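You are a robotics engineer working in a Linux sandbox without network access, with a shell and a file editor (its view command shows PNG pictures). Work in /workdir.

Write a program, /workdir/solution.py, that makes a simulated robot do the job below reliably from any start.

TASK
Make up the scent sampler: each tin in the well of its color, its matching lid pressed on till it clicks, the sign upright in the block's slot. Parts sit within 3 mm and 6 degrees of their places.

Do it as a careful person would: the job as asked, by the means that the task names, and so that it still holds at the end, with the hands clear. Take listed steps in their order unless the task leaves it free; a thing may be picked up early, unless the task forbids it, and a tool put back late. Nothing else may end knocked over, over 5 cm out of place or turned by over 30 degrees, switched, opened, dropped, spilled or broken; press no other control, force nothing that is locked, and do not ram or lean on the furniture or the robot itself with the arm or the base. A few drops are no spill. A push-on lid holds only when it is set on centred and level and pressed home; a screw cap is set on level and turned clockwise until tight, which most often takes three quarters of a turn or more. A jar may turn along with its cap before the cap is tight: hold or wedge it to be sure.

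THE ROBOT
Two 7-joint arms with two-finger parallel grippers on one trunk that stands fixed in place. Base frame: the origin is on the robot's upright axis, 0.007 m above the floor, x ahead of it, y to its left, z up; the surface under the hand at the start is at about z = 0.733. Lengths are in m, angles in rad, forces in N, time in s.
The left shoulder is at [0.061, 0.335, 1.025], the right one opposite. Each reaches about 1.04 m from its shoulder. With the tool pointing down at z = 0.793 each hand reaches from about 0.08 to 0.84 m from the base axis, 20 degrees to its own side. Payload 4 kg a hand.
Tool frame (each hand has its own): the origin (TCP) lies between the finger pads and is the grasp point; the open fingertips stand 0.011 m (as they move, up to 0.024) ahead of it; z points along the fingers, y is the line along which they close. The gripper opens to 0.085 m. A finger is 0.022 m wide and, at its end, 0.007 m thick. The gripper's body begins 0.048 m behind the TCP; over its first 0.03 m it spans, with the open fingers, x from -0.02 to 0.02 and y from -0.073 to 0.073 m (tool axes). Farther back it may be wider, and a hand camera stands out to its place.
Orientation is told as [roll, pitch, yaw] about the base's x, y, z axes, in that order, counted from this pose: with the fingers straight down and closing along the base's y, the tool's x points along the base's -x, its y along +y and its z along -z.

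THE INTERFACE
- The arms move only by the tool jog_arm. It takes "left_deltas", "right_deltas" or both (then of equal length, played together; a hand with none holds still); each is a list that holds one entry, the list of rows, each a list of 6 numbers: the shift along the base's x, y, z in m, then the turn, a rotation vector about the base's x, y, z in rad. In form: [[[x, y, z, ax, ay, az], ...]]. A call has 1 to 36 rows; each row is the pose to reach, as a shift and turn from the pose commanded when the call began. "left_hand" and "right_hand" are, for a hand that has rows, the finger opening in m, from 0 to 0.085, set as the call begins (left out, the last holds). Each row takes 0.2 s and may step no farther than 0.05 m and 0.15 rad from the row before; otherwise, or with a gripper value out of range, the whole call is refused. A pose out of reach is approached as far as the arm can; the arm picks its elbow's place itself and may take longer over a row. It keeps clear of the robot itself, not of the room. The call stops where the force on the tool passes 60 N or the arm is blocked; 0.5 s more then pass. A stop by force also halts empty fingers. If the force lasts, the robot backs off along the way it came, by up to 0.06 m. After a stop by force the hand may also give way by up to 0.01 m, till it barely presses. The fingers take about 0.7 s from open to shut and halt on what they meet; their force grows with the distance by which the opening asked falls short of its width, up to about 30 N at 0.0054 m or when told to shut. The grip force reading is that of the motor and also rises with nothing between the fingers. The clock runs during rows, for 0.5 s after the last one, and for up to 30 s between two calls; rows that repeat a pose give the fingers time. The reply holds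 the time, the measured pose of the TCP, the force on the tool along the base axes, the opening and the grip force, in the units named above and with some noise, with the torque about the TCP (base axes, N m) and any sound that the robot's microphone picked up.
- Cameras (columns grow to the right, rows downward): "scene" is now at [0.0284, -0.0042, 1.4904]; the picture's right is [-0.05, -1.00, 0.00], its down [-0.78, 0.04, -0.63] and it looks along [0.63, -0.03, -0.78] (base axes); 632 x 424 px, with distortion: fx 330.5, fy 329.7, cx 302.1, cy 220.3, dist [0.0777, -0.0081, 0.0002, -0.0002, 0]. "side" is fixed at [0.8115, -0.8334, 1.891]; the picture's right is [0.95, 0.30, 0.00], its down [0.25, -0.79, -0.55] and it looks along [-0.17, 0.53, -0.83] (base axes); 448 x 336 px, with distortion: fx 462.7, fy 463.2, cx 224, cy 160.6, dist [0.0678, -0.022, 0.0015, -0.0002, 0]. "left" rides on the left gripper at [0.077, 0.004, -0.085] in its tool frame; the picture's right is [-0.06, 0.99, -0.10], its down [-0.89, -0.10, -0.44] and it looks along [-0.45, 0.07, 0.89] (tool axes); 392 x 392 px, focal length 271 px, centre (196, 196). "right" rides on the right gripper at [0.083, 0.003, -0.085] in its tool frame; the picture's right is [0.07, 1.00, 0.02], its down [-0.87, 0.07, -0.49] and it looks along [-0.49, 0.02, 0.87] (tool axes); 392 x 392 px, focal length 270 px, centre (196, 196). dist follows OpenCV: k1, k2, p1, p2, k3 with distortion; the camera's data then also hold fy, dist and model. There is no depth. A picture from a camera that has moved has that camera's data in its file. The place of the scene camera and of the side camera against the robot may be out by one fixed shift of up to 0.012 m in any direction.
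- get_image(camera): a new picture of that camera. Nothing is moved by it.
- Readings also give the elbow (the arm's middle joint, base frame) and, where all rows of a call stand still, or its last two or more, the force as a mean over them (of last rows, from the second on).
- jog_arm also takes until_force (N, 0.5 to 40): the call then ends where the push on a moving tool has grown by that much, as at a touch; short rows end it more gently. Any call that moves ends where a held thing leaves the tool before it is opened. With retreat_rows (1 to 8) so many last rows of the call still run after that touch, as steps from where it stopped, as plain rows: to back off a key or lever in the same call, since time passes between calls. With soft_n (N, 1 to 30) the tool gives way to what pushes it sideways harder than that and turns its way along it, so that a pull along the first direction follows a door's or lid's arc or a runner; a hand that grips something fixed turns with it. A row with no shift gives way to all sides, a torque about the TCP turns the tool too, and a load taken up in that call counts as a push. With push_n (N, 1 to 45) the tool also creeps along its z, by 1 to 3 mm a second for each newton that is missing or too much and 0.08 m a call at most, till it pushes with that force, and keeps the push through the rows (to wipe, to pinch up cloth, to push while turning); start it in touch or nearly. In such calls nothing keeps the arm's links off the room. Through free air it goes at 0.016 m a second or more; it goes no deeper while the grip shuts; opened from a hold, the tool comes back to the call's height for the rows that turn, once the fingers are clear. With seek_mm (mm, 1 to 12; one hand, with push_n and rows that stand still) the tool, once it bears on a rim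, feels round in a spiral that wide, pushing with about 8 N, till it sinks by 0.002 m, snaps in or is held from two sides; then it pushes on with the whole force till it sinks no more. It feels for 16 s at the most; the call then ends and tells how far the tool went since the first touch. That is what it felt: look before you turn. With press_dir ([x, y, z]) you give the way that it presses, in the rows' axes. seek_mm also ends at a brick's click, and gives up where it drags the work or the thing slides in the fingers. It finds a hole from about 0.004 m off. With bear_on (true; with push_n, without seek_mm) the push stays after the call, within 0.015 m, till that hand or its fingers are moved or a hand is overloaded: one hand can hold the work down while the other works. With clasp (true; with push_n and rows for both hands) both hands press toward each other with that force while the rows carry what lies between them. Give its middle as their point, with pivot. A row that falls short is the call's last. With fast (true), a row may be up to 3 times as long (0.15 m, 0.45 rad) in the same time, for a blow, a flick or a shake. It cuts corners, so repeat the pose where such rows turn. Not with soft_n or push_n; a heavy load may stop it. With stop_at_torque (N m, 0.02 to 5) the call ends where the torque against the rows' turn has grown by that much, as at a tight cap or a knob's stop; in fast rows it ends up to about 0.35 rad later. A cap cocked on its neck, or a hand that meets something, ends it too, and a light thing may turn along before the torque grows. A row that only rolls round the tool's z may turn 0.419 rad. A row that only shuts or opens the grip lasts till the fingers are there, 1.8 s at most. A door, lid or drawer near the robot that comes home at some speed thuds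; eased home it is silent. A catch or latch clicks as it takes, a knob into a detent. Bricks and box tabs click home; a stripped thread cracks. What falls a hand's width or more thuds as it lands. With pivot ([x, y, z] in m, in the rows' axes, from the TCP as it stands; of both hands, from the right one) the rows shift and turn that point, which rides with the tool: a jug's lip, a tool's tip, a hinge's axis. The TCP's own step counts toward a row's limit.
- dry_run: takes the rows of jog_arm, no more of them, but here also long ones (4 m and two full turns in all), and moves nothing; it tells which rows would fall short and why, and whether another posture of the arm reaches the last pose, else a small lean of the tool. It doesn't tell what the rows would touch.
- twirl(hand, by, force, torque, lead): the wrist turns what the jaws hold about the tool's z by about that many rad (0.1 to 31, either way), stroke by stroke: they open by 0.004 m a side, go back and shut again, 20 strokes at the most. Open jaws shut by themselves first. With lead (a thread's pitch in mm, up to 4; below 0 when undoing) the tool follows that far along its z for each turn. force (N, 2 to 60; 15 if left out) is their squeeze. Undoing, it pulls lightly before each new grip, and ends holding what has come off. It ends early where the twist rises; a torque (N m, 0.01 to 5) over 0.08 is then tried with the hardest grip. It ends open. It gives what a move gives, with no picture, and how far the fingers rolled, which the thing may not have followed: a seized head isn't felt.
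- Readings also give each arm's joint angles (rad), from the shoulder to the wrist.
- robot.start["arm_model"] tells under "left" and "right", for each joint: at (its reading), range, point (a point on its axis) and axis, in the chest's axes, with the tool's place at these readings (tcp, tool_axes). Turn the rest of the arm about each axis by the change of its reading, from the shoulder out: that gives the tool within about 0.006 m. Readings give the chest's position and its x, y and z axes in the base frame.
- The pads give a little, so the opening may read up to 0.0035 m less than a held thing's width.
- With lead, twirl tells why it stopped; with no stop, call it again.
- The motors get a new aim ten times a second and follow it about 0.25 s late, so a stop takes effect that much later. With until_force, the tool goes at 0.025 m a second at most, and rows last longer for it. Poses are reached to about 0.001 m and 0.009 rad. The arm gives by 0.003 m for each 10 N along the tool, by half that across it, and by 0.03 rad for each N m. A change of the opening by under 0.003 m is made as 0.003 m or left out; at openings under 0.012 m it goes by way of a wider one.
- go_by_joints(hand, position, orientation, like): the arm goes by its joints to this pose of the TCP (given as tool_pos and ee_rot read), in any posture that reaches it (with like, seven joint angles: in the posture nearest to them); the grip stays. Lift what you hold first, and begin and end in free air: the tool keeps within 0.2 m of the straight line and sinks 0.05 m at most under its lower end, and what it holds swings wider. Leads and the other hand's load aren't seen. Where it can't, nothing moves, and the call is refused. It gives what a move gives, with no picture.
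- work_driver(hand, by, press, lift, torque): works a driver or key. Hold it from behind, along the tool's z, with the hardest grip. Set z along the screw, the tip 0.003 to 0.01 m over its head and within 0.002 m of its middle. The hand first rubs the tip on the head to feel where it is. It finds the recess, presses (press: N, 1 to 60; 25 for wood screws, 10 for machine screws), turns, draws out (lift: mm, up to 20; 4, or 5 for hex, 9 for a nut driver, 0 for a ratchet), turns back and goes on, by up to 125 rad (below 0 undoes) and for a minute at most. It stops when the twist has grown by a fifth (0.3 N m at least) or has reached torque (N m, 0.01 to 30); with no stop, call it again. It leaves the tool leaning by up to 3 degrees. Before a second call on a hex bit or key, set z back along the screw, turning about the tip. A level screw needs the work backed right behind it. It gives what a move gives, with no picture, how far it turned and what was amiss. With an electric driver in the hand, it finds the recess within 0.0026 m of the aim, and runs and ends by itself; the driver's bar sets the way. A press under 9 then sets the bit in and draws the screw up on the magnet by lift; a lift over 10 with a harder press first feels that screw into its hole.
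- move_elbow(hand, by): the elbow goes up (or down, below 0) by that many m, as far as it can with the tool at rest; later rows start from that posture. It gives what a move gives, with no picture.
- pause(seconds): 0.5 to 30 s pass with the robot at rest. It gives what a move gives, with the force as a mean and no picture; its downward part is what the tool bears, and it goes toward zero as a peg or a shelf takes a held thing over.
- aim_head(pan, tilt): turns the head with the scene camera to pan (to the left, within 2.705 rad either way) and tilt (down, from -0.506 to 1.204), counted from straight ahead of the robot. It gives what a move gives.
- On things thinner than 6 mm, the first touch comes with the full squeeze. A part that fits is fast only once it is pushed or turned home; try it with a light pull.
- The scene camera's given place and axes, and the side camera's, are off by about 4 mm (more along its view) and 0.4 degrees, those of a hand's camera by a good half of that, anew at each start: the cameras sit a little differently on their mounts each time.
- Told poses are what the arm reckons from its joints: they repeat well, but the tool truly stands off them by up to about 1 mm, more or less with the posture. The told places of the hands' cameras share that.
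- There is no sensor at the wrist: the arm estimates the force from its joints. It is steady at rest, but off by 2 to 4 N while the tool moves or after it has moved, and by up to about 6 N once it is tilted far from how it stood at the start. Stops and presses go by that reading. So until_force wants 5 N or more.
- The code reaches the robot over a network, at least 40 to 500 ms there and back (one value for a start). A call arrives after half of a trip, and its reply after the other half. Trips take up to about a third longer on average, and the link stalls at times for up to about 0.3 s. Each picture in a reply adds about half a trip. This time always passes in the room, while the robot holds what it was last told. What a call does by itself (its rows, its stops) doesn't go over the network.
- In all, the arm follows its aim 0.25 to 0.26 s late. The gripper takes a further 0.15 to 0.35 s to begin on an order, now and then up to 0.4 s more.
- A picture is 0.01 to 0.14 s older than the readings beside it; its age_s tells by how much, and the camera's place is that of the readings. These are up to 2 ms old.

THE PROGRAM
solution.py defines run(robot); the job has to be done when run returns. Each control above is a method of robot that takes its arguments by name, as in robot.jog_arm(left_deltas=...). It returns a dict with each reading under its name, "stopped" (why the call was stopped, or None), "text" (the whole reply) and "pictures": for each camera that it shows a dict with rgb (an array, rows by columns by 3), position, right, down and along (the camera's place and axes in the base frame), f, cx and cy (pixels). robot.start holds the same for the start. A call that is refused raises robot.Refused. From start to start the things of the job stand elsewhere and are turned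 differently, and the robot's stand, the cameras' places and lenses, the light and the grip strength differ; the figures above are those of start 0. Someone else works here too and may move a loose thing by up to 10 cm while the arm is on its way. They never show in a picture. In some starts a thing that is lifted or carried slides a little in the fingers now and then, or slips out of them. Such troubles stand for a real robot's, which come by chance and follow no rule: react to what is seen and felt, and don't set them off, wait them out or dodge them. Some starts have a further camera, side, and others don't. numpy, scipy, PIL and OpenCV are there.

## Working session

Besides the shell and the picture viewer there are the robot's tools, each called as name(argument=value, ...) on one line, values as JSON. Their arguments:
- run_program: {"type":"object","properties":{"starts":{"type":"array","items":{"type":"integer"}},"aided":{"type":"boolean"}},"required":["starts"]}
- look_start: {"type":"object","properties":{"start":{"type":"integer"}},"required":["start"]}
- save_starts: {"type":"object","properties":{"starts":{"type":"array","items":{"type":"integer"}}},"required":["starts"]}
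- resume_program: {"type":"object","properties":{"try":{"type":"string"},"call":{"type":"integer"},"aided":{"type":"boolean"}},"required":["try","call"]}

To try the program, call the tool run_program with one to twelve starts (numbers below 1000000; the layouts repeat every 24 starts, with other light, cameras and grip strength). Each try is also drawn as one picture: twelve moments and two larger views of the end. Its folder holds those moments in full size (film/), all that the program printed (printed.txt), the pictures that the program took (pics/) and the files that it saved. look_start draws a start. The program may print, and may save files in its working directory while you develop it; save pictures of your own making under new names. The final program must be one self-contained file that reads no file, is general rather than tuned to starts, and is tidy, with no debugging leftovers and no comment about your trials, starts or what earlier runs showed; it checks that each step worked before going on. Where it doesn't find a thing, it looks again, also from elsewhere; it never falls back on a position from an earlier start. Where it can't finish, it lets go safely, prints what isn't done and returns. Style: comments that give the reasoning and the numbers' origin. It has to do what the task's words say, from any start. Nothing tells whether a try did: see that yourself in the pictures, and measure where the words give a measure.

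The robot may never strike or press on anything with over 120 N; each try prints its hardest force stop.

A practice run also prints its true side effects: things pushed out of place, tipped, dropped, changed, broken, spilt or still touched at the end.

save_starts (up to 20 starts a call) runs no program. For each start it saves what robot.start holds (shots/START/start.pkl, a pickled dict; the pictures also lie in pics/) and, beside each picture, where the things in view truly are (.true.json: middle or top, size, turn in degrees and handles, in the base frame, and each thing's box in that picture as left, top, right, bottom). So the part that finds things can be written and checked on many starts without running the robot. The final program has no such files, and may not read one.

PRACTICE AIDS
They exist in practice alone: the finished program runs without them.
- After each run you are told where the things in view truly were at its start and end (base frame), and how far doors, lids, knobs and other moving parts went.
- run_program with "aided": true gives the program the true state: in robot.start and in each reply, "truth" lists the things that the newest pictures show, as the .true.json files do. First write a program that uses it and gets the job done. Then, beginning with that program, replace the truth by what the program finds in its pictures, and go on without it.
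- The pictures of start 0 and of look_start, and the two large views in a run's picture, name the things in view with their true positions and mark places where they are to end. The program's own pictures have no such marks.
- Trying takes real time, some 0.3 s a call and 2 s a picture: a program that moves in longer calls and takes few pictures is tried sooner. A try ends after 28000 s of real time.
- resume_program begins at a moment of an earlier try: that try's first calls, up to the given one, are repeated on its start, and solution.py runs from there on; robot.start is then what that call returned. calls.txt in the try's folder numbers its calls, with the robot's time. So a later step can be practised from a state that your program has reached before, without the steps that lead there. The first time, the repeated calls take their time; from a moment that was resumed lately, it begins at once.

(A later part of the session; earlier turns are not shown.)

```bash
cd /workdir && cat src/b_find.py src/c_hand.py
```

```text
# ----------------------------------------------------------------------------------- finding

def lattice(xs, ys, zs):
    return np.stack(np.meshgrid(xs, ys, zs), -1).reshape(-1, 3)


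def around(point, reach, step):
    offsets = np.arange(-reach, reach + 1e-6, step)
    return point + lattice(offsets, offsets, 0)


def probes_of(kind):
    """Groups of points on and beside a big thing, each with a material that must (True) or must
    not (False) show there.  They keep some 5 mm off the edges, so that a coarse search will do."""
    if kind == "block":
        xs, top = np.arange(-2, 3) * WELL_PITCH, BLOCK[2]
        return [(lattice(np.r_[xs - 0.015, xs + 0.015], LABEL_Y, top), "paint", True),
                (lattice(np.linspace(-0.16, 0.16, 8), (0.036, 0.049), top), "wood", True),
                (lattice(xs, WELL_Y, top - 0.005), "paint", True),
                (lattice(np.arange(-2.5, 3) * WELL_PITCH, (-0.024, 0.02), top), "dull", True),
                (lattice(xs, (-0.085, 0.07), top), "pale", True),
                (lattice((-0.19, 0.19), (-0.03, 0, 0.03), top), "pale", True)]
    if kind == "leaflet":  # its upper edges stand out against the room, and it has printed pictures
        xs, up = np.linspace(-0.47, 0.47, 8), np.array([0.75, 0.85, 0.95])
        groups = [(lattice(xs, 1.04, 0), "pale", False), (lattice(xs, 0.96, 0), "pale", True),
                  (lattice((-0.53, 0.53), up, 0), "pale", False),
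                  (lattice((-0.48, 0.48), up, 0), "pale", True),
                  (lattice(xs, (0.05, 0.5), 0), "pale", True),
                  (lattice((-0.36, -0.27, -0.05, 0.05, 0.27, 0.36), (0.2, 0.63), 0), "pale", False)]
        return [(LEAFLET * points[:, [0, 1, 1]], *looks) for points, *looks in groups]
    xs, top = np.linspace(-0.064, 0.064, 7), REST[2]  # the rest, seen from its -y side or from above
    return [(lattice(xs, -0.016, top), "wood", True), (lattice(xs, -0.022, top - 0.006), "wood", True),
            (lattice((-0.066, 0.066), (-0.01, 0.01), top), "wood", True),
            (lattice((-0.084, 0.084), (-0.016, 0, 0.016), top / 2), "wood", False),
            (lattice(xs, -0.034, 0), "wood", False), (lattice(xs, 0.036, top), "pale", True),
            (lattice(0.8 * xs, 0, (0.045, 0.075)), "pale", True)]


def likeness(view, probes, places, yaw, scale):
    """From 0 to 1, how well the picture agrees with a thing standing at each of these places."""
    total, alive = np.zeros(len(places)), np.arange(len(places))
    for n, (points, material, wanted) in enumerate(probes, 1):
        pixels = view.project(places[alive, None] + scale * points @ turn(yaw=yaw).T)
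        agrees = np.abs(view.sample(material, pixels) - (not wanted))
        total[alive] += np.where(view.sees(pixels), agrees, 0.5).mean(1)
        alive = alive[total[alive] > 0.5 * n]
    return total / len(probes)


def search(view, kind, places, scales):
    """The likeliest pose of a big thing, first coarsely and then finely, with its scale and score."""
    probes = probes_of(kind)

    def ranked(places, yaws):
        scores = [(likeness(view, probes, places, yaw, s), yaw, s) for yaw in yaws for s in scales]
        return sorted(((Pose(places[score.argmax()], turn(yaw=yaw)), s, score.max())
                       for score, yaw, s in scores), key=lambda found: -found[2])

    return max((ranked(around(pose.p, 0.015, 0.003), pose.yaw + np.radians(np.arange(-6, 7, 2)))[0]
                for pose, _, _ in ranked(places, np.radians(np.arange(0, 360, 8)))[:4]),
               key=lambda found: found[2])


def blobs(view, colour, gap):
    """Masks of the patches of one colour, each filled out to its convex hull.  Patches less than
    `gap` pixels apart, like a tin's mouth and wall, count as one; thin fringes don't count."""
    mask = ((view.maps[colour] > 0.4) & (view.hidden == 0)).astype(np.uint8)
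    mask = cv2.morphologyEx(mask, cv2.MORPH_OPEN, cv2.getStructuringElement(cv2.MORPH_CROSS, (3, 3)))
    kernel = np.ones((gap, gap), np.uint8)
    labels = cv2.connectedComponents(cv2.dilate(mask, kernel))[1] * mask
    hulls = [cv2.convexHull(np.argwhere(labels == i)[:, ::-1])
             for i in np.unique(labels[cv2.erode(mask, kernel) > 0])]
    return [cv2.fillConvexPoly(np.zeros_like(mask), hull, 1) > 0 for hull in hulls]


def overlap(view, blob, corners):
    """How much of a blob and a body's picture is common to both."""
    cover, seen = view.cover(corners) > 0, view.hidden == 0
    return (blob & cover & seen).sum() / ((blob | cover) & seen).sum()


def middle_height(kind, R):
    """How high the middle of a tin or lid is when it rests, turned by R, on a level floor."""
    return HEIGHT[kind] / 2 * abs(R[2, 2]) + RADIUS[kind] * np.hypot(R[0, 2], R[1, 2])


def pose_at(view, blob, kind, R, floor, scale):
    """Where a tin or lid that rests at height `floor` would show as this blob."""
    middle = view.point_at(np.argwhere(blob).mean(0)[::-1], floor + scale * middle_height(kind, R))
    return Pose(middle, R).backed(-scale * HEIGHT[kind] / 2)


def spot_parts(view, colour, kinds, table, scale):
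    """Rough poses of a colour's loose parts in the head camera's picture.  They are the blobs that
    have the right size and table all round; of two, the lid is the one without a pale band."""
    found = []
    for blob in blobs(view, colour, 5):
        poses = {kind: pose_at(view, blob, kind, np.eye(3), table, scale) for kind in RADIUS}
        fits = {kind: overlap(view, blob, poses[kind](scale * body(kind))) for kind in RADIUS}
        rim = view.project(poses["lid"](ring(0.06, 0, 24)))
        on_table = np.where(view.sample(view.hidden, rim) > 0, 1, view.sample("pale", rim)).mean()
        saturation = view.saturation[ndimage.binary_erosion(blob, iterations=2)]
        evenness = np.percentile(saturation, 10) / np.percentile(saturation, 80)
        if np.linalg.norm(poses["lid"].p[:2]) < 1.15 and max(fits.values()) * on_table > 0.42:
            found.append((max(fits.values()) * on_table, fits["lid"] * evenness, poses))
    found = sorted(sorted(found, key=lambda f: -f[0])[:len(kinds)], key=lambda f: f[1])
    if len(found) == 1 and found[0][1] > 0.63:  # tins come to about 0.4, lids to about 0.8
        kinds = kinds[-1:]
    return {Thing(kind, colour): f[2][kind] for kind, f in zip(kinds, found)}


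def fit_standing(view, part, pose, scale, level):
    """Fit a tin or lid that is the right way up: level at a known height, or else anyhow."""
    doubt = (0.01, 0.01, 0, 0, 0, 0, 0) if level else (0.01, 0.01, 0.01, 0.1, 0.1, 0, 0)
    pose, _, share = fit(view, part_shapes(part), pose, scale, doubt, (16, 8, 4, 2))
    return share, pose


def fit_lying(view, tin, pose, scale):
    """Fit a tin on its side.  Its open end is where the bare rim makes an edge beyond the paint."""
    r, h = RADIUS["tin"], HEIGHT["tin"]
    looks_in = unit(pose.inverse()(view.camera.p) - UP * h)[2] > 0.3
    shapes = part_shapes(tin) * int(looks_in) + [(drum(r, 0, h - TIN_BAND), tin.colour, None)]
    pose, _, share = fit(view, shapes, pose, scale, (0, 0.01, 0.01, 0.3, 0, 0, 0), (12, 6, 4, 2))
    points, _ = outline(view, pose(scale * body("tin")))
    rim = view.project(points[pose.inverse()(points)[:, 2] > 0.95 * h * scale])
    contrast = ndimage.gaussian_gradient_magnitude(view.rgb.mean(2), 1.5)
    return share * ramp(view.sample(contrast, rim).mean(), 0, 0.04), pose


def locate_part(view, part, floors, scale):
    """The pose of a tin or lid in a hand's picture, or None.  Standing on the table is tried first,
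    then whatever else a fall may have led to."""
    patches, fits = blobs(view, part.colour, 13), []

    def guesses(R, floors):
        for blob, floor in product(patches, floors):
            pose = pose_at(view, blob, part.kind, R, floor, scale)
            if overlap(view, blob, pose(scale * body(part.kind))) > 0.45:
                yield blob, pose

    def note(blob, share, pose, handicap):
        if share > 0.55:
            fits.append((share + overlap(view, blob, pose(scale * body(part.kind))) - handicap, pose))

    for blob, pose in guesses(np.eye(3), floors[:1]):
        note(blob, *fit_standing(view, part, pose, scale, level=True), 0)
    if not any(score > 1.55 for score, _ in fits):
        for blob, pose in guesses(np.eye(3), floors):
            share, pose = fit_standing(view, part, pose, scale, level=False)
            if pose(scale * body(part.kind))[:, 2].min() > floors[0] - 0.004:
                note(blob, share, pose, 0.15)
        for yaw in np.radians(np.arange(0, 360, 30)) if part.kind == "tin" else ():
            for blob, pose in guesses(turn(0, np.pi / 2, yaw), floors[:1]):
                note(blob, *fit_lying(view, part, pose, scale), 0.1)
    return max(fits, key=lambda f: f[0])[1] if fits else None


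# ------------------------------------------------------------------------------------- hands

class Hand:
    """One arm with its camera.  It keeps the commanded pose, since jog_arm counts from that."""

    def __init__(self, robot, side):
        self.robot, self.side, self.reply = robot, side, robot.start
        model = robot.start["arm_model"][side]
        joints = np.array(model["point"])
        self.shoulder = joints[1] + robot.start["chest position"]
        self.upper, self.fore = np.linalg.norm(joints[[3, 5]] - joints[[1, 3]], axis=1)
        self.length = np.linalg.norm(model["tcp"] - joints[5])
        # From shoulder to wrist: the elbow near its stop, and still bent by 0.3 rad.
        self.spans = (0.28, self.upper + self.fore - 0.008)
        self.roll_sign = np.sign(model["axis"][6][2])
        self.bracket = self.pose.inverse() @ camera_pose(robot.start["pictures"][side])
        self.mount = self.white = None  # the camera's true place on the hand, and its colour cast
        self.clicked = False
        self.take_aim_from_readings(trust=50)

    def read(self, name):
        return self.reply[f"{self.side}_{name}"]

    @property
    def pose(self):
        return Pose(np.array(self.read("tool_pos")), turn(*self.read("ee_rot")))

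    @property
    def width(self):
        return self.read("width")

    def take_aim_from_readings(self, trust):
        """`trust` is how many later readings this one is worth."""
        self.aim, self.trust = self.pose, trust
        guess = self.bearing(self.aim) + np.pi + self.roll_sign * self.read("joint angles")[6]
        self.yaw = guess + wrap(self.aim.angles[2] - guess)

    def wrist(self, pose):
        return pose.backed(self.length).p - self.shoulder

    def bearing(self, pose):
        return np.arctan2(*self.wrist(pose)[1::-1])

    def unwrapped(self, pose):
        """The last joint has its two ends where the camera faces the shoulder, that is where the
        yaw equals the arm's bearing.  Counting the yaw from there keeps every turn off the ends."""
        bearing = self.bearing(pose)
        return bearing + (pose.angles[2] - bearing) % (2 * np.pi)

    def slack(self, pose):
        """How much reach is to spare at a pose, with the elbow up; below zero where the arm cannot
        take it.  Of the wrist's joints, 0.1 rad counts as 2 mm."""
        wrist = self.wrist(pose)
        span, out = np.linalg.norm(wrist), unit(wrist)
        cos = np.clip((span ** 2 + self.fore ** 2 - self.upper ** 2) / (2 * span * self.fore), -1, 1)
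        elbow = (unit(UP - out * out[2]) * np.sqrt(1 - cos ** 2) - out * cos) @ pose.R
        bend = np.arccos(np.clip(elbow[2], -1, 1))  # straight it is singular; it stops at 2.04 rad
        roll = min(abs(np.arctan2(elbow[1], -elbow[0])), abs(wrap(pose.angles[2] - self.bearing(pose))))
        return min(self.spans[1] - span, span - self.spans[0],
                   0.02 * min(roll - 0.55, bend - 0.25, 1.85 - bend))

    def within_reach(self, pose, tuck=0.0):
        """The pose, moved toward or from the shoulder as far as it must be and `tuck` farther in."""
        wrist = self.wrist(pose)
        near, far = np.sqrt(np.maximum(np.square(self.spans) - wrist[2] ** 2, 0))
        out = np.linalg.norm(wrist[:2])
        return pose.shifted(unit(wrist * (1, 1, 0)) * (max(min(out, far) - tuck, near) - out))

    def line(self, start, goal, step, yaws=None):
        """Poses along a straight move, within a row's limits of 0.05 m and 0.15 rad."""
        yaws = yaws or (self.unwrapped(start), self.unwrapped(goal))
        a, b = np.r_[start.p, start.angles[:2], yaws[0]], np.r_[goal.p, goal.angles[:2], yaws[1]]
        rows = max(np.linalg.norm((b - a)[:3]) / step, np.abs(b - a)[3:].sum() / 0.14, 1)
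        return [nudge(q) for q in np.linspace(a, b, int(np.ceil(rows)) + 1)[1:]]

    def move(self, goal, step=0.045, opening=None, touch=None):
        """Go straight to a pose, by `step` a row.  With `touch` (N) it ends early at that force,
        and then returns True."""
        start, goal_yaw = self.aim, self.unwrapped(goal)
        if np.allclose(goal.R, start.R, atol=0.05):
            goal_yaw = self.yaw + wrap(goal_yaw - self.yaw)
        poses = self.line(start, goal, step, (self.yaw, goal_yaw))
        options = {} if touch is None else {"until_force": touch}
        if opening is not None:
            options[self.side + "_hand"] = float(np.clip(opening, 0, 0.085))
        # A call has 36 rows at most, and a rotation vector has to stay under half a turn.
        per_call = 36 if abs(goal_yaw - self.yaw) < 2 else 21
        for first in range(0, len(poses), per_call):
            part = poses[first:first + per_call]
            rows = [np.r_[q.p - self.aim.p, Rotation.from_matrix(q.R @ self.aim.R.T).as_rotvec()]
                    for q in part]
            self.reply = self.robot.jog_arm(
                **{self.side + "_deltas": [np.array(rows).tolist()]}, **options)
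            self.listen(self.reply)
            self.aim, self.yaw = part[-1], goal_yaw
            stopped = self.reply["stopped"] or ""
            if touch is not None and "as much as was asked" in stopped:
                # The robot leaves its aim on the line, as far along as the tool got.
                along = unit(goal.p - start.p)
                self.aim = Pose(start.p + along * ((self.pose.p - start.p) @ along), goal.R)
                return True
            miss = self.aim.inverse() @ self.pose
            if stopped or "out of reach" in self.reply["text"] and np.linalg.norm(miss.p) > 0.003:
                self.take_aim_from_readings(trust=1)
                raise Trouble(f"the {self.side} arm {stopped or 'fell short'}")
            if touch is None and np.linalg.norm(miss.p) < 0.003:
                # Readings scatter round the commanded pose by a millimetre: their mean finds it.
                self.trust += 1
                self.aim = self.aim @ nudge(np.r_[miss.p, miss.angles] / self.trust)
        return False

    def grip(self, opening):
        self.move(self.aim, opening=opening)

    def push(self, by, force, step=0.0015):
        """Go down slowly till the hand bears on something with that force; False if it doesn't."""
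        return self.move(self.aim.shifted(-UP * by), step, touch=force)

    def listen(self, reply):
        self.clicked |= any(line.startswith("heard") and ("snap" in line or "click" in line)
                            for line in reply["text"].split("\n"))

    def picture(self):
        reply = self.robot.get_image(camera=self.side)
        self.listen(reply)
        return reply["pictures"][self.side]

    def look(self):
        """A new view, and the hand's pose for it: the arm may have settled since the last move."""
        picture = self.picture()
        pose = camera_pose(picture) @ self.bracket.inverse()
        return View(picture, pose @ self.mount, self.white), pose

    def hide_fingers(self, view, pose):
        for middle, half in zip(*hand_boxes(self.width)):
            if middle[1]:
                view.hide(pose(box(2 * half, middle - UP * half[2])))
        return view

    def calibrate(self):
        """The camera sits some millimetres off its told place.  The open pads, seen against the
        bare table, are where they are known to be, and so show where it truly is."""
        picture, width = self.picture(), self.width
        view = View(picture, self.bracket, white := table_white(picture["rgb"]))
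        for side in (-1, 1):  # the linkage behind and above each pad is dark, too
            view.hide(box((0.024, 0.03, 0.05), (0, side * (width / 2 + 0.021), 0.003 - tip_reach(width))))
            view.hide(box((0.03, 0.04, 0.03), (0, side * (width / 2 + 0.015), 0.034 - tip_reach(width))))
        pads, _, share = fit(view, pad_shapes(width), Pose(np.zeros(3)), 1,
                             (0.003, 0.003, 0.003, 0, 0, 0, 0), (16, 8, 4, 2))
        dbg("PADS", self.side, pads.p * 1e3, share)
        if share < 0.6:
            raise Trouble(f"the {self.side} camera doesn't show the fingers clearly")
        self.mount, self.white = pads.inverse() @ self.bracket, white
```

```bash
cd /workdir && cat src/d_bench.py src/e_plan.py
```

```text
# --------------------------------------------------------------------------- what is known

class Bench:
    """The table's height, the kit's scale, where each thing is and which parts are in place."""

    def __init__(self):
        self.table, self.scale, self.measured = TABLE, 1.0, False
        self.things, self.done = {}, set()
        self.wells = ["paint"] * 5  # their colours, once they are read
        self.overview, self.head_shift = None, np.zeros(3)

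    def hull(self, thing):
        return self.things[thing](self.scale * body(thing.kind))

    def cloud(self, *but):
        return np.vstack([np.zeros((0, 3))] + [pose(part_points(thing.kind, self.scale))
                                               for thing, pose in self.things.items() if thing not in but])

    def thickness(self, part):
        return self.scale * (SIGN[1] if part == THE_SIGN else 2 * RADIUS[part.kind])

    def opening(self, part):
        """Room for 7 mm on either side; for the sign, also for its leaning or the hand's."""
        return 0.06 if part == THE_SIGN else self.thickness(part) + 0.014

    def seat(self, part):
        """Where a part belongs."""
        if part == THE_SIGN:
            place = np.array([0, SLOT_Y, BLOCK[2] - SINK["sign"]])
        else:
            place = well(self.wells.index(part.colour))
            place += UP * (HEIGHT["tin"] - SINK["lid"]) * (part.kind == "lid")
        return self.things[THE_BLOCK] @ Pose(self.scale * place)

    def free_spot(self, near, *but):
        """A bare place on the table that both hands reach with ease."""
        spots = lattice(np.arange(0.36, 0.57, 0.02), np.arange(-0.2, 0.21, 0.02), self.table)
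        room = np.minimum(cKDTree(self.cloud(*but)[:, :2]).query(spots[:, :2])[0], 0.09)
        bare = self.overview.sample("pale", self.overview.project(spots[:, None] + ring(0.05, 0, 12)))
        return spots[np.argmax(20 * room + bare.mean(1) - np.linalg.norm(spots - near, axis=1))]

    def search(self, view, thing, places):
        """Find a big thing among these places: its pose and the kit's scale, or None."""
        scales = (self.scale,) if self.measured or thing != THE_BLOCK else (0.94, 1, 1.06)
        pose, scale, score = search(view, thing.kind, places, scales)
        dbg("SEARCH", thing.kind, pose.p, pose.yaw, score)
        return (pose, scale) if score > 0.78 else None

    def survey(self, picture):
        """Take in the head camera's picture; gives the things that it shows."""
        view = View(picture, camera_pose(picture).shifted(self.head_shift), table_white(picture["rgb"]))
        places = lattice(np.arange(0.25, 1.05, 0.012), np.arange(-0.7, 0.7, 0.012), self.table)
        self.overview, seen = view, {}
        if found := self.search(view, THE_BLOCK, places):
            doubt = (0.01, 0.01, 0, 0, 0, 0.03, 0 if self.measured else 0.03)
            seen[THE_BLOCK], self.scale, _ = fit(view, block_shapes(self.wells), *found, doubt, (4, 3, 2))
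            view.hide(seen[THE_BLOCK](self.scale * body("block")), 0)
        if found := self.search(view, THE_LEAFLET, places):
            doubt = (0.02, 0.02, 0, 0, 0, 0.1, 0)
            seen[THE_LEAFLET] = fit(view, SHAPES["leaflet"], *found, doubt, (5, 3, 2))[0]
            view.hide(seen[THE_LEAFLET](self.scale * PRINT), 0)
        for part in self.done:
            view.hide(self.hull(part))
        if found := self.search(view, THE_REST, places):
            seen[THE_REST], seen[THE_SIGN] = found[0], found[0].shifted(UP * REST_FLOOR * self.scale)
            for thing in (THE_REST, THE_SIGN):
                view.hide(seen[thing](self.scale * body(thing.kind)), 0)
        for colour in COLOURS:
            kinds = [kind for kind in RADIUS if Thing(kind, colour) not in self.done]
            seen.update(spot_parts(view, colour, kinds, self.table, self.scale))
        for thing, pose in seen.items():  # within a centimetre, a hand's camera knew better
            if thing not in self.things or np.linalg.norm(pose.p - self.things[thing].p) > 0.01:
                self.things[thing] = pose
        return seen

    def measure(self, view):
        """From a hand's picture of the whole block: the scale, the wells' colours, and by how much
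        the head camera is out."""
        rough, rough_scale = self.things[THE_BLOCK], self.scale
        if not (found := self.search(view, THE_BLOCK, self.places_in(view))):
            raise Trouble("the block is not in sight")
        block, scale, share = fit(view, block_shapes(self.wells), *found,
                                  (0.005, 0.005, 0, 0, 0.005, 0.03, 0.03), (8, 6, 4, 2, 2))
        floors = view.project(block(scale * np.array([well(i) + ring(0.01, 0, 8) for i in range(5)])))
        wells = [max(COLOURS, key=lambda colour: view.sample(colour, floor).mean()) for floor in floors]
        dbg("MEASURE", block.p, block.yaw, scale, share, wells, rough.p, rough_scale)
        if share < 0.7 or len(set(wells)) < 5:
            raise Trouble("the block's wells can't be made out")
        self.scale, self.wells, self.measured = scale, wells, True
        if np.linalg.norm((block.p - rough.p)[:2]) < 0.035:  # more than that, and it has been moved
            def corrected(point):
                return block.p + (point - rough.p) * scale / rough_scale
            self.head_shift = corrected(self.overview.camera.p) - self.overview.camera.p
            self.things = {}
            self.survey(self.overview.picture)
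        self.things[THE_BLOCK] = Pose(block.p, turn(yaw=block.yaw))

    def places_in(self, view):
        middle = view.point_at(np.array(view.hidden.shape[::-1]) / 2, self.table)
        return around(middle, 0.2, 0.01)

    def fit_block(self, view):
        """Measure the block anew, near where it was.  What is in place moves with it."""
        for part in self.done:
            view.hide(self.hull(part), 3)
        old = self.things[THE_BLOCK]
        block, _, share = fit(view, block_shapes(self.wells), Pose(np.r_[old.p[:2], self.table], old.R),
                              self.scale, (0.003, 0.003, 0.001, 0, 0, 0.01, 0), (10, 5, 3, 2))
        dbg("BLOCK", (block.p - old.p) * 1e3, (block.yaw - old.yaw) * 1e3, share)
        if share > 0.45:
            self.things[THE_BLOCK] = block
            self.things.update({part: self.seat(part) for part in self.done})
        return share > 0.45

    def locate(self, view, thing):
        """Look for a thing anywhere in a hand's picture; True if it is there."""
        if THE_LEAFLET in self.things:
            view.hide(self.things[THE_LEAFLET](self.scale * PRINT))
        if thing == THE_BLOCK:
            if found := self.search(view, thing, self.places_in(view)):
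                self.things[thing] = found[0]
            return bool(found)
        if thing == THE_SIGN:  # pale on pale it is hard to see, but its dark rest is not
            view.hide(self.hull(THE_BLOCK))
            if found := self.search(view, THE_REST, self.places_in(view)):
                rest, _, share = fit(view, SHAPES["rest"], *found, (0.01, 0.01, 0, 0, 0, 0.1, 0), (14, 7, 4, 2))
                dbg("REST", rest.p, rest.yaw, share)
                self.things.update({THE_REST: rest, thing: rest.shifted(UP * REST_FLOOR * self.scale)})
            return bool(found)
        for other, pose in self.things.items():  # its neighbours, for the fingers to pass them
            if (other.kind in RADIUS and other != thing and other not in self.done
                    and view.sees(view.project(self.hull(other))).mean() > 0.6):
                share, pose = fit_standing(view, other, pose, self.scale, level=True)
                if share > 0.75:
                    self.things[other] = pose
        self.hide_look_alikes(view, thing)
        pose = locate_part(view, thing, self.table + self.scale * np.array([0, BLOCK[2], 0.05]), self.scale)
        if pose:
            self.things[thing] = pose
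        return bool(pose)

    def hide_look_alikes(self, view, part):
        """Mask what else has a part's colour: its label, its well and its mate.  Where the part
        was left on them, they stay in sight."""
        index, block = self.wells.index(part.colour), self.things[THE_BLOCK]
        view.hide(block(self.scale * box((*LABEL, 0), label(index))), 4)
        mate = Thing("lid" if part.kind == "tin" else "tin", part.colour)
        hulls = [block(self.scale * (well(index) + ring(RADIUS["tin"], 0, 24)))]
        for hull in hulls + ([self.hull(mate)] if mate in self.things else []):
            if part not in self.things or np.linalg.norm((self.things[part].p - hull.mean(0))[:2]) > 0.03:
                view.hide(hull, 4)

    def offset_from_seat(self, view, part):
        """Where a part shows in its seat's frame, or None where it doesn't show there."""
        seat = self.seat(part)
        doubt = (0.003, 0, 0, 0.03, 0, 0, 0) if part == THE_SIGN else (0.002, 0.002, 0.002, 0, 0, 0, 0)
        pose, _, share = fit(view, part_shapes(part), seat, self.scale, doubt)
        offset = seat.inverse() @ pose
        dbg("SITS", str(part), offset.p * 1e3, np.degrees(offset.tilt), share)
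        return offset if share > 0.5 else None


# ---------------------------------------------------------------------------------- planning

@dataclass
class Plan:
    part: Thing
    hand: Hand
    hold: Pose  # of the hand, in the part's frame
    source: Pose  # of the part, as it is taken
    target: Pose  # and as it is set down
    final: bool  # whether that is its seat, or only a better place to take it from


def holds(kind, scale):
    """Ways to hold a part: the hand's pose in its frame, pitched about the line of the jaws."""
    if kind == "sign":  # by its top 30 mm, which keeps the fingers above the lids
        return [Pose(np.array([along, 0, SIGN[2] * scale - 0.014]), turn(0, pitch)).backed(0.008)
                for pitch in np.radians([0, 10, -10, 20, 30]) for along in (0, 0.02, -0.02)]
    found = []
    for pitch in np.radians(sorted(np.r_[5, -5, -150:151:10], key=abs)):
        if kind == "tin":  # high enough for the fingertips to stay 5 mm off the block
            height, depth = scale * (0.028 if abs(pitch) < 0.75 else 0.02), scale * 0.0105
        elif abs(pitch) < 0.75:  # the pads' lowest point 1.5 mm off the table
            height = 0.008
            depth = (0.0025 - 0.007 * abs(np.sin(pitch))) / np.cos(pitch) + 0.004
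        else:
            break
        reach = tip_reach(2 * RADIUS[kind] * scale)
        found.append(Pose(UP * height, turn(0, pitch)).backed(reach - depth))
    return found


def stances(kind, pose, most_lean):
    """Poses that are as good as this one, with their costs.  Tins and lids are round.  The sign
    reads the same from behind, and may lean in a slot (degrees), which lends the arm some reach."""
    if kind != "sign":
        return [(0, pose @ Pose(np.zeros(3), turn(yaw=a))) for a in np.radians(np.arange(0, 360, 15))]
    return [(12 * abs(lean), pose @ Pose(np.zeros(3), turn(lean, 0, flip)))
            for lean in np.radians(np.arange(-most_lean, most_lean + 1)) for flip in (0, np.pi)]


def resting_stances(kind, spot, scale):
    """Ways to leave a tin or lid on the table.  From up to 30 degrees it drops back on its foot;
    a tin that can't be stood up in one go may be left on its side."""
    found = []
    for tip, yaw in product(np.radians([0, 15, -15, 30, -30, 90, -90]), np.radians(np.arange(0, 360, 20))):
        R = turn(0, tip, yaw)
        middle = Pose(spot + UP * scale * middle_height(kind, R), R)
        found.append((6 * abs(tip), middle.backed(-scale * HEIGHT[kind] / 2)))
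    return found


def way_out(part, pose):
    """The line along which a part is reached for and lifted: the sign has to follow its slot."""
    return pose.R[:, 2] if part == THE_SIGN else UP


def best_stance(bench, part, hand, hold, choices, cloud, most_tilt):
    """Of the part's poses, the one at which this hold is easiest: (cost, pose).  A hand that is
    upright, well within reach, 12 mm clear of everything and need not turn costs nothing."""
    boxes, best = hand_boxes(bench.opening(part)), (np.inf, None)
    cloud = cloud[np.linalg.norm(cloud - choices[0][1].p, axis=1) < 0.35]
    for cost, stance in sorted(choices, key=lambda choice: choice[0]):
        pose = stance @ hold
        under = -pose.angles[1]  # pitched this way, the camera hangs below the hand
        cost += 2 * pose.tilt + max(under, 0) + 0.05 * abs(hand.unwrapped(pose) - hand.yaw)
        if (cost >= best[0] or pose.tilt > most_tilt or under > 0.62
                or lowest(pose, boxes) < bench.table + 0.001):
            continue
        slack = min(hand.slack(pose), hand.slack(pose.shifted(0.04 * way_out(part, stance))))
        if slack >= 0:
            cost += 40 * max(0.008 - slack, 0) + 6 * max(1 - clearance(pose, boxes, cloud) / 0.012, 0) ** 2
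            best = min(best, (cost, stance), key=lambda b: b[0])
    return best


def make_plan(bench, part, handicaps):
    """The easiest way to bring a part to its seat, or else to where it can be taken better.
    `handicaps` is what it costs to use each hand."""
    cloud, at = bench.cloud(part), bench.things[part]
    sources, seats = stances(part.kind, at, 14), stances(part.kind, bench.seat(part), 3)
    seats = [(3 * cost, pose) for cost, pose in seats]
    rests = part != THE_SIGN and resting_stances(part.kind, bench.free_spot(at.p, part), bench.scale)
    least, plan = np.inf, None
    for hold, hand in product(holds(part.kind, bench.scale), handicaps):
        taking, source = best_stance(bench, part, hand, hold, sources, cloud, 1.06)
        taking += handicaps[hand]
        for detour, targets, most_tilt in ((0, seats, 0.56), (4, rests, 1.06)):
            if targets and taking + detour < least:
                leaving, target = best_stance(bench, part, hand, hold, targets, cloud, most_tilt)
                if taking + detour + leaving < least:
                    least = taking + detour + leaving
                    plan = Plan(part, hand, hold, source, target, final=not detour)
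    if not plan:
        raise Trouble(f"neither hand can bring {part} to its place")
    dbg("PLAN", str(part), plan.hand.side, round(least, 2), np.degrees((plan.source @ plan.hold).angles).round(), np.degrees((plan.target @ plan.hold).angles).round(), plan.final)
    return plan


def route(hand, goal, boxes, cloud, table):
    """Stops on the way to a pose: up, across and down.  The lowest crossing passes 2 cm over a
    lidded tin in the block.  Where the sign or the leaflet is in the way, or the reach is short,
    the hand goes higher, or comes in toward the shoulder to turn there."""
    def gap(pose):
        return clearance(pose, boxes, cloud[np.linalg.norm(cloud - pose.p, axis=1) < 0.35])

    wanted = min(0.02, gap(hand.aim), gap(goal)) - 0.002
    least_slack = min(0, hand.slack(hand.aim), hand.slack(goal)) - 0.004
    routes = []
    for tuck, height in product((0, 0.06, 0.14), (0.075, 0.125, 0.18)):
        up, over = (hand.within_reach(q.shifted(UP * max(table + height - lowest(q, boxes), 0)))
                    for q in (hand.aim, goal))
        inner = [hand.within_reach(Pose(q.p, turn(yaw=q.angles[2])), tuck) for q in (up, over) if tuck]
        stops = [hand.aim, up, *inner, over, goal]
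        poses = [q for a, b in zip(stops, stops[1:]) for q in hand.line(a, b, 0.015)]
        if min(map(hand.slack, poses)) >= least_slack:
            routes.append((min(map(gap, poses)), stops[1:]))
            if routes[-1][0] >= wanted:
                return stops[1:]
    room, stops = max(routes, key=lambda r: r[0], default=(0, None))
    dbg("TIGHT ROUTE", room, wanted, len(routes))
    if room < 0.004:
        raise Trouble(f"the {hand.side} hand has no clear way")
    return stops
```

```bash
cd /workdir && cat src/f_job.py src/z_debug.py; cat lib.py data.py summ.py sheet.py
```

```text
# ----------------------------------------------------------------------------------- the job

class Job:
    """One hand works at a time; the other waits beside the robot."""

    def __init__(self, robot):
        self.robot, self.bench = robot, Bench()
        self.hands = [Hand(robot, side) for side in ("left", "right")]
        self.hand = None  # the one that is out
        self.carried = None  # the plan of the part that it holds
        self.mishaps = Counter()  # by part and hand

    # Getting about

    def travel(self, goal, opening=None):
        hand, bench, plan = self.hand, self.bench, self.carried
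        middles, halves = hand_boxes(hand.width if opening is None else max(opening, hand.width))
        if plan:  # the part counts as a box round it
            corners = plan.hold.inverse()(bench.scale * body(plan.part.kind))
            middles = np.vstack([middles, (corners.max(0) + corners.min(0)) / 2])
            halves = np.vstack([halves, np.ptp(corners, axis=0) / 2])
        stops = route(hand, goal, (middles, halves), bench.cloud(plan and plan.part), bench.table)
        for i, stop in enumerate(stops):
            if stop is goal or not (stop.close_to(hand.aim) or stop.close_to(goal)):
                hand.move(stop, opening=opening if i else None)
                self.check_grip()

    def check_grip(self):
        """The pads may give by 3.5 mm on a tin or lid; half the sign's thickness tells it from air."""
        if self.carried:
            part, thickness = self.carried.part, self.bench.thickness(self.carried.part)
            if abs(self.hand.width - thickness) > min(0.004, thickness / 2):
                self.carried = None
                raise Trouble(f"{part} is not in the fingers")

    def home(self, hand):
        """Beside the robot, out of the head camera's view and of the other arm's way."""
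        return Pose(np.array([0.28, 0.62 * np.sign(hand.shoulder[1]), self.bench.table + 0.22]),
                    turn(yaw=np.pi))

    def park(self):
        if self.hand:
            self.travel(self.home(self.hand))
        self.hand = None

    def use(self, hand):
        """Bring a hand out.  The first time, it calibrates its camera over a bare place."""
        if hand is not self.hand:
            self.park()
            self.hand = hand
        if not hand.mount:
            spot = self.bench.free_spot(hand.aim.p)
            self.travel(self.upright_over(spot + UP * 0.07, 0), opening=0.085)
            hand.calibrate()

    def upright_over(self, point, back):
        """An upright hand as near as it gets to `back` behind a point, turned as little as need be."""
        hand = self.hand
        wishes = [Pose(point, turn(yaw=yaw)) @ Pose(np.array([-back, 0, 0]))
                  for yaw in np.radians(np.arange(0, 360, 30))]
        wishes = [q for q in wishes if hand.slack(hand.within_reach(q)) > -0.001]
        return hand.within_reach(min(wishes, key=lambda q: (
            np.linalg.norm(hand.within_reach(q).p - q.p) + 0.01 * abs(hand.unwrapped(q) - hand.yaw))))

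    # Looking

    def look(self):
        return self.hand.hide_fingers(*self.hand.look())

    def look_down_on(self, point):
        """From 0.2 m up the picture spans 0.4 m, and its middle lies 0.07 m ahead of the fingers."""
        self.travel(self.upright_over(np.r_[point[:2], self.bench.table + 0.2], 0.07),
                    opening=None if self.carried else 0.085)
        return self.look()

    def survey(self):
        self.park()
        return self.bench.survey(self.robot.get_image(camera="scene")["pictures"]["scene"])

    def nearest_hand(self, point):
        return min(self.hands, key=lambda hand: np.linalg.norm(hand.shoulder - point))

    def find(self, thing):
        """Look for a thing that isn't where it was: from higher up, from the head, and then with
        the hands over the whole table."""
        bench = self.bench
        dbg("FIND", str(thing))
        if self.hand and thing in bench.things:
            if bench.locate(self.look_down_on(bench.things[thing].p), thing):
                return
        if not self.carried:
            if thing in self.survey():
                return
            for point in lattice((0.45, 0.75), (0.4, 0.13, -0.13, -0.4), bench.table):
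                self.use(self.nearest_hand(point))
                if bench.locate(self.look_down_on(point), thing):
                    return
        raise Trouble(f"{thing} is nowhere to be seen")

    def get_bearings(self):
        """Survey the table, feel its height, and measure the block from close by."""
        bench = self.bench
        self.find(THE_BLOCK)
        self.use(hand := self.nearest_hand(bench.things[THE_BLOCK].p))
        self.travel(self.upright_over(bench.free_spot(hand.aim.p) + UP * 0.05, 0), opening=0.055)
        if not hand.push(0.06, 8, step=0.002):
            raise Trouble("the fingers don't meet the table")
        bench.table = hand.pose.p[2] - tip_reach(hand.width)
        dbg("TABLE", bench.table)
        bench.measure(self.look_down_on(bench.things[THE_BLOCK].p))

    # Taking and leaving

    def plan_for(self, part):
        """Changing hands takes time, but is worth it after a mishap."""
        return make_plan(self.bench, part, {
            hand: 0.3 * (hand is not self.hand) + 0.5 * self.mishaps[part, hand] ** 2
            for hand in self.hands})

    def approach(self, part):
        """Hover over a part till two pictures in a row agree on it: somebody may be moving it."""
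        bench, sighted = self.bench, False
        if part not in bench.things:
            self.find(part)
        for _ in range(6):
            plan, before = self.plan_for(part), bench.things[part]
            self.use(plan.hand)
            self.travel((plan.source @ plan.hold).shifted(0.055 * way_out(part, plan.source)),
                        opening=bench.opening(part))
            if not bench.locate(self.look(), part):
                self.find(part)
                continue
            moved = bench.things[part].p - before.p
            dbg("SEEN", str(part), moved * 1e3, np.degrees(bench.things[part].tilt), err(part, bench.things[part]))
            if sighted and np.linalg.norm(moved) < 0.003:
                plan.source = plan.source.shifted(moved)
                return plan
            sighted = True
        raise Trouble(f"{part} doesn't stay put")

    def grasp(self, plan):
        hand, pose = self.hand, plan.source @ plan.hold
        if hand.move(pose, step=0.005, touch=8) and hand.pose.p[2] > pose.p[2] + 0.003:
            raise Trouble(f"the fingers met something on the way down to {plan.part}")
        hand.grip(0)
        self.carried = plan
        self.check_grip()

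    def release(self):
        plan, self.carried = self.carried, None
        self.bench.things[plan.part] = self.hand.pose @ plan.hold.inverse()
        self.hand.grip(self.bench.opening(plan.part))
        self.rise()

    def rise(self):
        self.hand.move(self.hand.within_reach(self.hand.aim.shifted(UP * 0.045)), step=0.015)

    def set_down(self, target):
        """Lower the carried part till it bears on something, and let go."""
        pose = target @ self.carried.hold
        self.travel(self.hand.within_reach(pose.shifted(0.03 * way_out(self.carried.part, target))))
        self.hand.move(pose, step=0.003, touch=7) or self.hand.push(0.012, 7)
        self.release()

    def sight_seat(self, plan):
        """Hold the part over its seat and measure both in one picture, so that what is left of the
        camera's error cancels and a slide in the fingers shows.  Gives the part's pose to aim for."""
        bench, hand, part = self.bench, self.hand, plan.part
        stance = bench.seat(part).inverse() @ plan.target
        # A lid is held to one side, so that it neither hides its tin nor merges with it.
        aside, above = {"tin": (0, 0.045), "lid": (0.03, 0.05), "sign": (0, 0.032)}[part.kind]
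        for _ in range(3):
            self.travel(hand.within_reach(
                bench.seat(part) @ stance @ Pose(np.array([aside, 0, above])) @ plan.hold))
            view, pose = hand.look()
            doubt = (0.004, 0, 0, 0, 0, 0, 0) if part == THE_SIGN else (0.003, 0.001, 0.003, 0, 0, 0, 0)
            held, _, share = fit(view, part_shapes(part), pose @ plan.hold.inverse(), bench.scale,
                                 doubt, (16, 8, 4, 2))
            dbg("HELD", str(part), (plan.hold @ pose.inverse() @ held).p * 1e3, share, err(part, held))
            if share < 0.45 and part != THE_SIGN:
                raise Trouble(f"{part} sits askew in the fingers")
            plan.hold = held.inverse() @ pose
            hand.hide_fingers(view, pose).hide(held(bench.scale * body(part.kind)), 3)
            if bench.fit_block(view.copy()):
                plan.target = bench.seat(part) @ stance
                if part.kind != "lid":
                    return plan.target
                tin = Thing("tin", part.colour)
                if not (offset := bench.offset_from_seat(view, tin)):
                    bench.done.discard(tin)
                    raise Trouble(f"{tin} is no longer in its well")
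                return bench.seat(part) @ offset @ stance
            self.find(THE_BLOCK)
        raise Trouble("the block can't be made out")

    def seat(self, plan):
        """Lower the part into its seat.  One that stops on the rim is lifted and aimed anew, then
        a little to each side: the chamfers take up about 1.5 mm."""
        hand, sink = self.hand, SINK[plan.part.kind] * self.bench.scale
        for aside in 0.0012 * np.array([(0, 0), (0, 0), (1, 0), (-1, 0), (0, 1), (0, -1)]):
            aside *= (2.5, 1) if plan.part == THE_SIGN else 1  # its slide is harder to see
            target = self.sight_seat(plan) @ Pose(np.r_[aside, 0])
            hand.clicked = False
            hand.move(target.backed(sink + 0.008) @ plan.hold, step=0.01)
            hand.move(target.backed(-0.008) @ plan.hold, step=0.0015, touch=10)
            short = hand.pose.p[2] - (target @ plan.hold).p[2]
            dbg("SEAT", str(plan.part), (hand.pose.p - (target @ plan.hold).p) * 1e3)
            self.check_grip()
            if short < sink - 0.0045:
                if short > 0.003:  # it is in, but rubs
                    hand.push(0.012, 16)
                return self.release()
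            hand.move(hand.aim.shifted(UP * 0.015))
        raise Trouble(f"{plan.part} doesn't go into its place")

    def in_place(self, part):
        """Look whether a part sits as it should: a tin or lid within 2 mm sideways and down in its
        seat; the sign within 2 degrees, beyond which it topples against the slot's side."""
        view = self.look()
        offset = self.bench.fit_block(view.copy()) and self.bench.offset_from_seat(view, part)
        dbg("TRUE", str(part), err(part, self.bench.seat(part)))
        return (bool(offset) and np.linalg.norm(offset.p[:2]) < 0.0025 and offset.p[2] < 0.005
                and offset.tilt < np.radians(2))

    def press(self, plan):
        """Press a lid home with the shut fingertips, harder each time till it clicks.  The push
        ends with the click, so one more takes the lid all the way down."""
        hand, bench = self.hand, self.bench
        R = (plan.target @ plan.hold).R
        tip = R @ (0.007 * np.sign(round(-R[2, 0], 2)), 0, 0.004 - tip_reach(0)) - 0.004 * UP
        pose = Pose(bench.seat(plan.part)(UP * HEIGHT["lid"] * bench.scale) - tip, R)
        hand.grip(0)
        hand.move(pose.shifted(UP * 0.007), step=0.01)
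        for force in (22, 32, 40, 40):
            if not hand.clicked:
                hand.push(0.025, force, step=0.001)
        hand.push(0.025, 22, step=0.001)
        proud = hand.pose.p[2] - pose.p[2]
        self.rise()
        dbg("PRESSED", str(plan.part), proud * 1e3, hand.clicked)
        if not hand.clicked or proud > 0.004:
            raise Trouble(f"{plan.part} doesn't click home")

    def straighten_sign(self):
        """The slot is wide enough for the sign to lean by 7 degrees.  Shutting the fingers on it
        right over the slot stands it up on its foot again."""
        bench = self.bench
        bench.things[THE_SIGN] = bench.seat(THE_SIGN)
        plan = self.plan_for(THE_SIGN)
        stance = bench.seat(THE_SIGN).inverse() @ plan.target
        self.use(plan.hand)
        self.travel(plan.hand.within_reach(plan.target.backed(0.045) @ plan.hold), opening=0.06)
        if not bench.fit_block(self.look()):
            raise Trouble("the block can't be made out")
        plan.source = bench.seat(THE_SIGN) @ stance
        self.grasp(plan)
        self.hand.push(0.005, 6, step=0.001)
        self.release()

    def bring(self, part):
        """Bring one part to its place, if need be by way of a better place to take it from."""
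        if part != THE_SIGN or not self.sign_in_slot():
            for _ in range(4):
                self.grasp(plan := self.approach(part))
                self.hand.move(self.hand.aim.shifted(0.035 * way_out(part, plan.source)), step=0.007)
                self.check_grip()
                if plan.final:
                    break
                self.set_down(plan.target)
            else:
                raise Trouble(f"{part} can't be taken the right way")
            self.seat(plan)
        else:
            self.straighten_sign()
        if not self.in_place(part):
            raise Trouble(f"{part} doesn't sit right")
        if part.kind == "lid":
            self.press(plan)
        self.bench.done.add(part)

    def sign_in_slot(self):
        at = self.bench.things.get(THE_SIGN)
        return at is not None and np.linalg.norm(at.p - self.bench.seat(THE_SIGN).p) < 0.012

    def back_off(self):
        """After trouble: put back what is still held, free the fingers and rise."""
        if self.carried and self.hand.width > self.bench.thickness(self.carried.part) * 0.85:
            self.set_down(self.carried.source)
        elif self.hand:
            self.carried = None
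            if self.hand.read("finger_force") > 15 and self.hand.width > 0.001:
                self.hand.grip(self.hand.width + 0.014)
            if self.hand.aim.p[2] < self.bench.table + 0.13:
                self.rise()

    def attempt(self, step, *arguments):
        try:
            step(*arguments)
            return True
        except (Trouble, self.robot.Refused) as trouble:
            print(f"Trouble: {trouble}")
            return False

    def recover(self):
        any(self.attempt(self.back_off) for _ in range(3))

    def work(self):
        """All tins, then all lids, then the sign, with six goes at each.  Gives what is left undone."""
        done = self.bench.done
        parts = [Thing(kind, colour) for kind in RADIUS for colour in COLOURS] + [THE_SIGN]
        for hand in self.hands:  # they start with the last joint near an end: turn off it first
            self.attempt(hand.move, Pose(hand.aim.p, turn(yaw=np.pi / 2 * (1 if hand.yaw < np.pi else -1))))
            self.attempt(hand.move, self.home(hand))
        for _ in range(3):
            if self.attempt(self.get_bearings):
                break
            self.recover()
        goes = Counter()
        while self.bench.measured and not self.carried:
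            ready = [part for part in parts if part not in done and goes[part] < 6
                     and (part.kind != "lid" or Thing("tin", part.colour) in done)]
            if not ready:
                break
            goes[ready[0]] += 1
            if not self.attempt(self.bring, ready[0]):
                self.mishaps[ready[0], self.hand] += 1
                self.recover()
        self.attempt(self.park)
        return [part for part in parts if part not in done]


def run(robot):
    undone = Job(robot).work()
    print("Not in place: " + ", ".join(map(str, undone)) if undone else "The sampler is made up.")


# ---- development wrapper (not part of the final program)
import pickle as _pk, time as _tm, traceback as _tb, builtins as _bi
_run = run
_out = None
TRUTH = {}
def dbg(*a):
    _bi.print(*[np.round(x, 3).tolist() if isinstance(x, (np.ndarray, float, np.floating)) else x for x in a], file=_out, flush=True)
def print(*a):
    _bi.print(*a); dbg('PRINT', *a)
def err(part, pose):
    t = TRUTH.get({'tin': f'{part.colour} tin candle', 'lid': f'{part.colour} tin lid', 'sign': 'sampler sign'}[part.kind])
    return '' if not t else f"ERR {np.round((pose(UP * t['size'][2] / 2) - t['centre']) * 1e3, 1).tolist()} tilt {t['tilt']}"
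class _Spy:
    def __init__(s, r):
        s.r = r; s.start = r.start; s.Refused = r.Refused; s.log = []; s.last = r.start; s.n = 0
        for t in r.start.get('truth') or []: TRUTH[t['name']] = t
    def __getattr__(s, name):
        def call(**k):
            rep = getattr(s.r, name)(**k); s.n += 1
            for t in rep.get('truth') or []:
                TRUTH[t['name']] = t
            if 'left_tool_pos' in rep: s.last = rep
            if name == 'get_image':
                tag = '<'.join(f.name for f in _tb.extract_stack()[-5:-1][::-1])
                c = k['camera']; p = dict(rep['pictures'][c]); p['rgb'] = cv2.imencode('.png', p['rgb'])[1]
                s.log.append(dict(tag=tag, cam=c, pic=p, state={a: v for a, v in s.last.items() if a not in ('pictures', 'truth', 'text', 'arm_model')}, T=dict(TRUTH), fresh=[t['name'] for t in rep.get('truth') or []]))
                dbg(f'  #{s.n} PIC {len(s.log)-1} {c} {tag}')
            elif name == 'jog_arm':
                for h in ('left', 'right'):
                    if h + '_deltas' in k:
                        ex = [x[:200].replace("the force on the tool changed by as much as was asked; the commanded pose now lies on the row's line, as far along as the tool got", 'touch') for x in rep['text'].split('\n') if not x.startswith(('left_', 'right_', 't:', 'chest', 'head')) and 'allow a turn' not in x]
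                        dbg(f'  #{s.n}', h[0], rep['t'], len(k[h + '_deltas'][0]), {a: round(v, 4) if isinstance(v, float) else v for a, v in k.items() if 'deltas' not in a} or '', rep[h + '_tool_pos'], rep[h + '_ee_rot'], 'F', rep[h + '_ft_force'], 'w', rep[h + '_width'], rep[h + '_finger_force'], 'j', np.round(rep[h + '_joint angles'], 1)[[2, 3, 6]], *ex)
            else: dbg(f'  #{s.n}', name, rep['text'][-150:].replace('\n', ' '))
            return rep
        return call
def run(robot):
    global _out
    _out = open('trace.txt', 'w'); spy = _Spy(robot); t0 = _tm.process_time()
    try: _run(spy)
    except BaseException:
        dbg(_tb.format_exc()); raise
    finally:
        dbg('CPU', _tm.process_time() - t0); _pk.dump(spy.log, open('log.pkl', 'wb'))
from data import *
for f in ('a_geom','b_see','b_find','c_hand','d_bench','e_plan','f_job'): exec(open(f'src/{f}.py').read())
np.set_printoptions(precision=2,suppress=True,linewidth=200)
def hand_of(l): s=l['state']; return Pose(np.array(s[l['cam']+'_tool_pos']),turn(*s[l['cam']+'_ee_rot']))
def true_pose(t): return Pose(np.r_[t['centre'][:2],t['foot_top_z'][0]],turn(yaw=np.radians(t['yaw'])))
def draw(view,items,k=2,gamma=0.7):
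    im=cv2.resize((255*(view.picture['rgb']/255.)**gamma).astype(np.uint8),None,fx=k,fy=k,interpolation=cv2.INTER_CUBIC)
    for shapes,pose,scale in items:
        for c,a,b in shapes:
            P,N=outline(view,pose(c*scale)); q=view.project(P); o=find_edges(view,q,N,a,b,2)
            for u,oo,s in zip(q,o,view.sees(q)):
                if np.abs(u).max()<2000: cv2.circle(im,tuple(np.round((u+0.5)*k-0.5).astype(int).tolist()),1,(0,255,0) if abs(oo)<1 else (255,0,0) if s else (0,0,255),-1)
    return im
def show(ims,n=3):
    ims=list(ims)+[np.zeros_like(ims[0])]*(-len(ims)%n)
    cv2.imwrite('tmp/z.png',np.vstack([np.hstack(ims[i:i+n]) for i in range(0,len(ims),n)])[...,::-1])
def dbg(*a): pass
import pickle,glob,cv2,numpy as np
def load(d):
    L=pickle.load(open(d+'/log.pkl','rb'))
    for l in L: l['pic']['rgb']=cv2.imdecode(l['pic']['rgb'],1)
    return L
def runs(*pats): return [d for p in pats for d in sorted(glob.glob('runs/'+p+'*'))]
import sys,re,glob,numpy as np
for d in sorted(glob.glob('runs/'+sys.argv[1]+'*')):
    print(d); prev=None; tips=[]
    for l in open(d+'/trace.txt'):
        l=l.rstrip()
        if ' PIC ' in l: pic=l.split()[2]
        if l.startswith('HELD'):
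            v=np.array(eval(re.search(r'\[.*\]',l).group())); t=int(l.split('tilt')[1].split()[0])
            if 'grip' not in l and (np.abs(v-prev).max()>0.002 or t>1): print('  SLIDE pic',pic,l[5:],np.round((v-prev)*1e3,1))
            prev=v
        elif l.startswith('SEAT'):
            if abs(eval(re.search(r'\[.*\]',l).group())[2])>2: print('  ',l)
        elif l.startswith('DONE'):
            if np.abs(eval(re.search(r'\[.*\]',l).group())).max()>2 or l.split()[-1]!='0': print('  ',l)
        elif l.startswith(('TIP','PRESS')):
            if 'snap' in l or 'TIP 40' in l: tips.append(l[:7]+('' if 'snap' in l else 'NONE'))
        elif not l.startswith(('  #','PICK','CPU','OPEN')): print('  pic',pic,l[:230])
    print('  ',tips)
import pickle,sys,numpy as np,glob,cv2
from PIL import Image,ImageDraw
items=[]
for a in sys.argv[1:]:
    r,ii=a.split(':'); d=sorted(glob.glob('runs/'+r+'*'))[-1]; L=pickle.load(open(d+'/log.pkl','rb'))
    items+=[(r,int(i),L[int(i)]) for i in ii.split(',')]
n=min(4,len(items)); W=Image.new('RGB',(392*n,392*((len(items)+n-1)//n)))
for k,(r,i,l) in enumerate(items):
    m=Image.fromarray(cv2.imdecode(l['pic']['rgb'],1))
    if m.size[0]==632: m=m.crop((120,0,512,392))
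    ImageDraw.Draw(m).text((3,3),f"{r}:{i} {l['cam']} {l['tag']}",fill=(255,0,0)); W.paste(m,(392*(k%n),392*(k//n)))
W.save('tmp/z.png')
```

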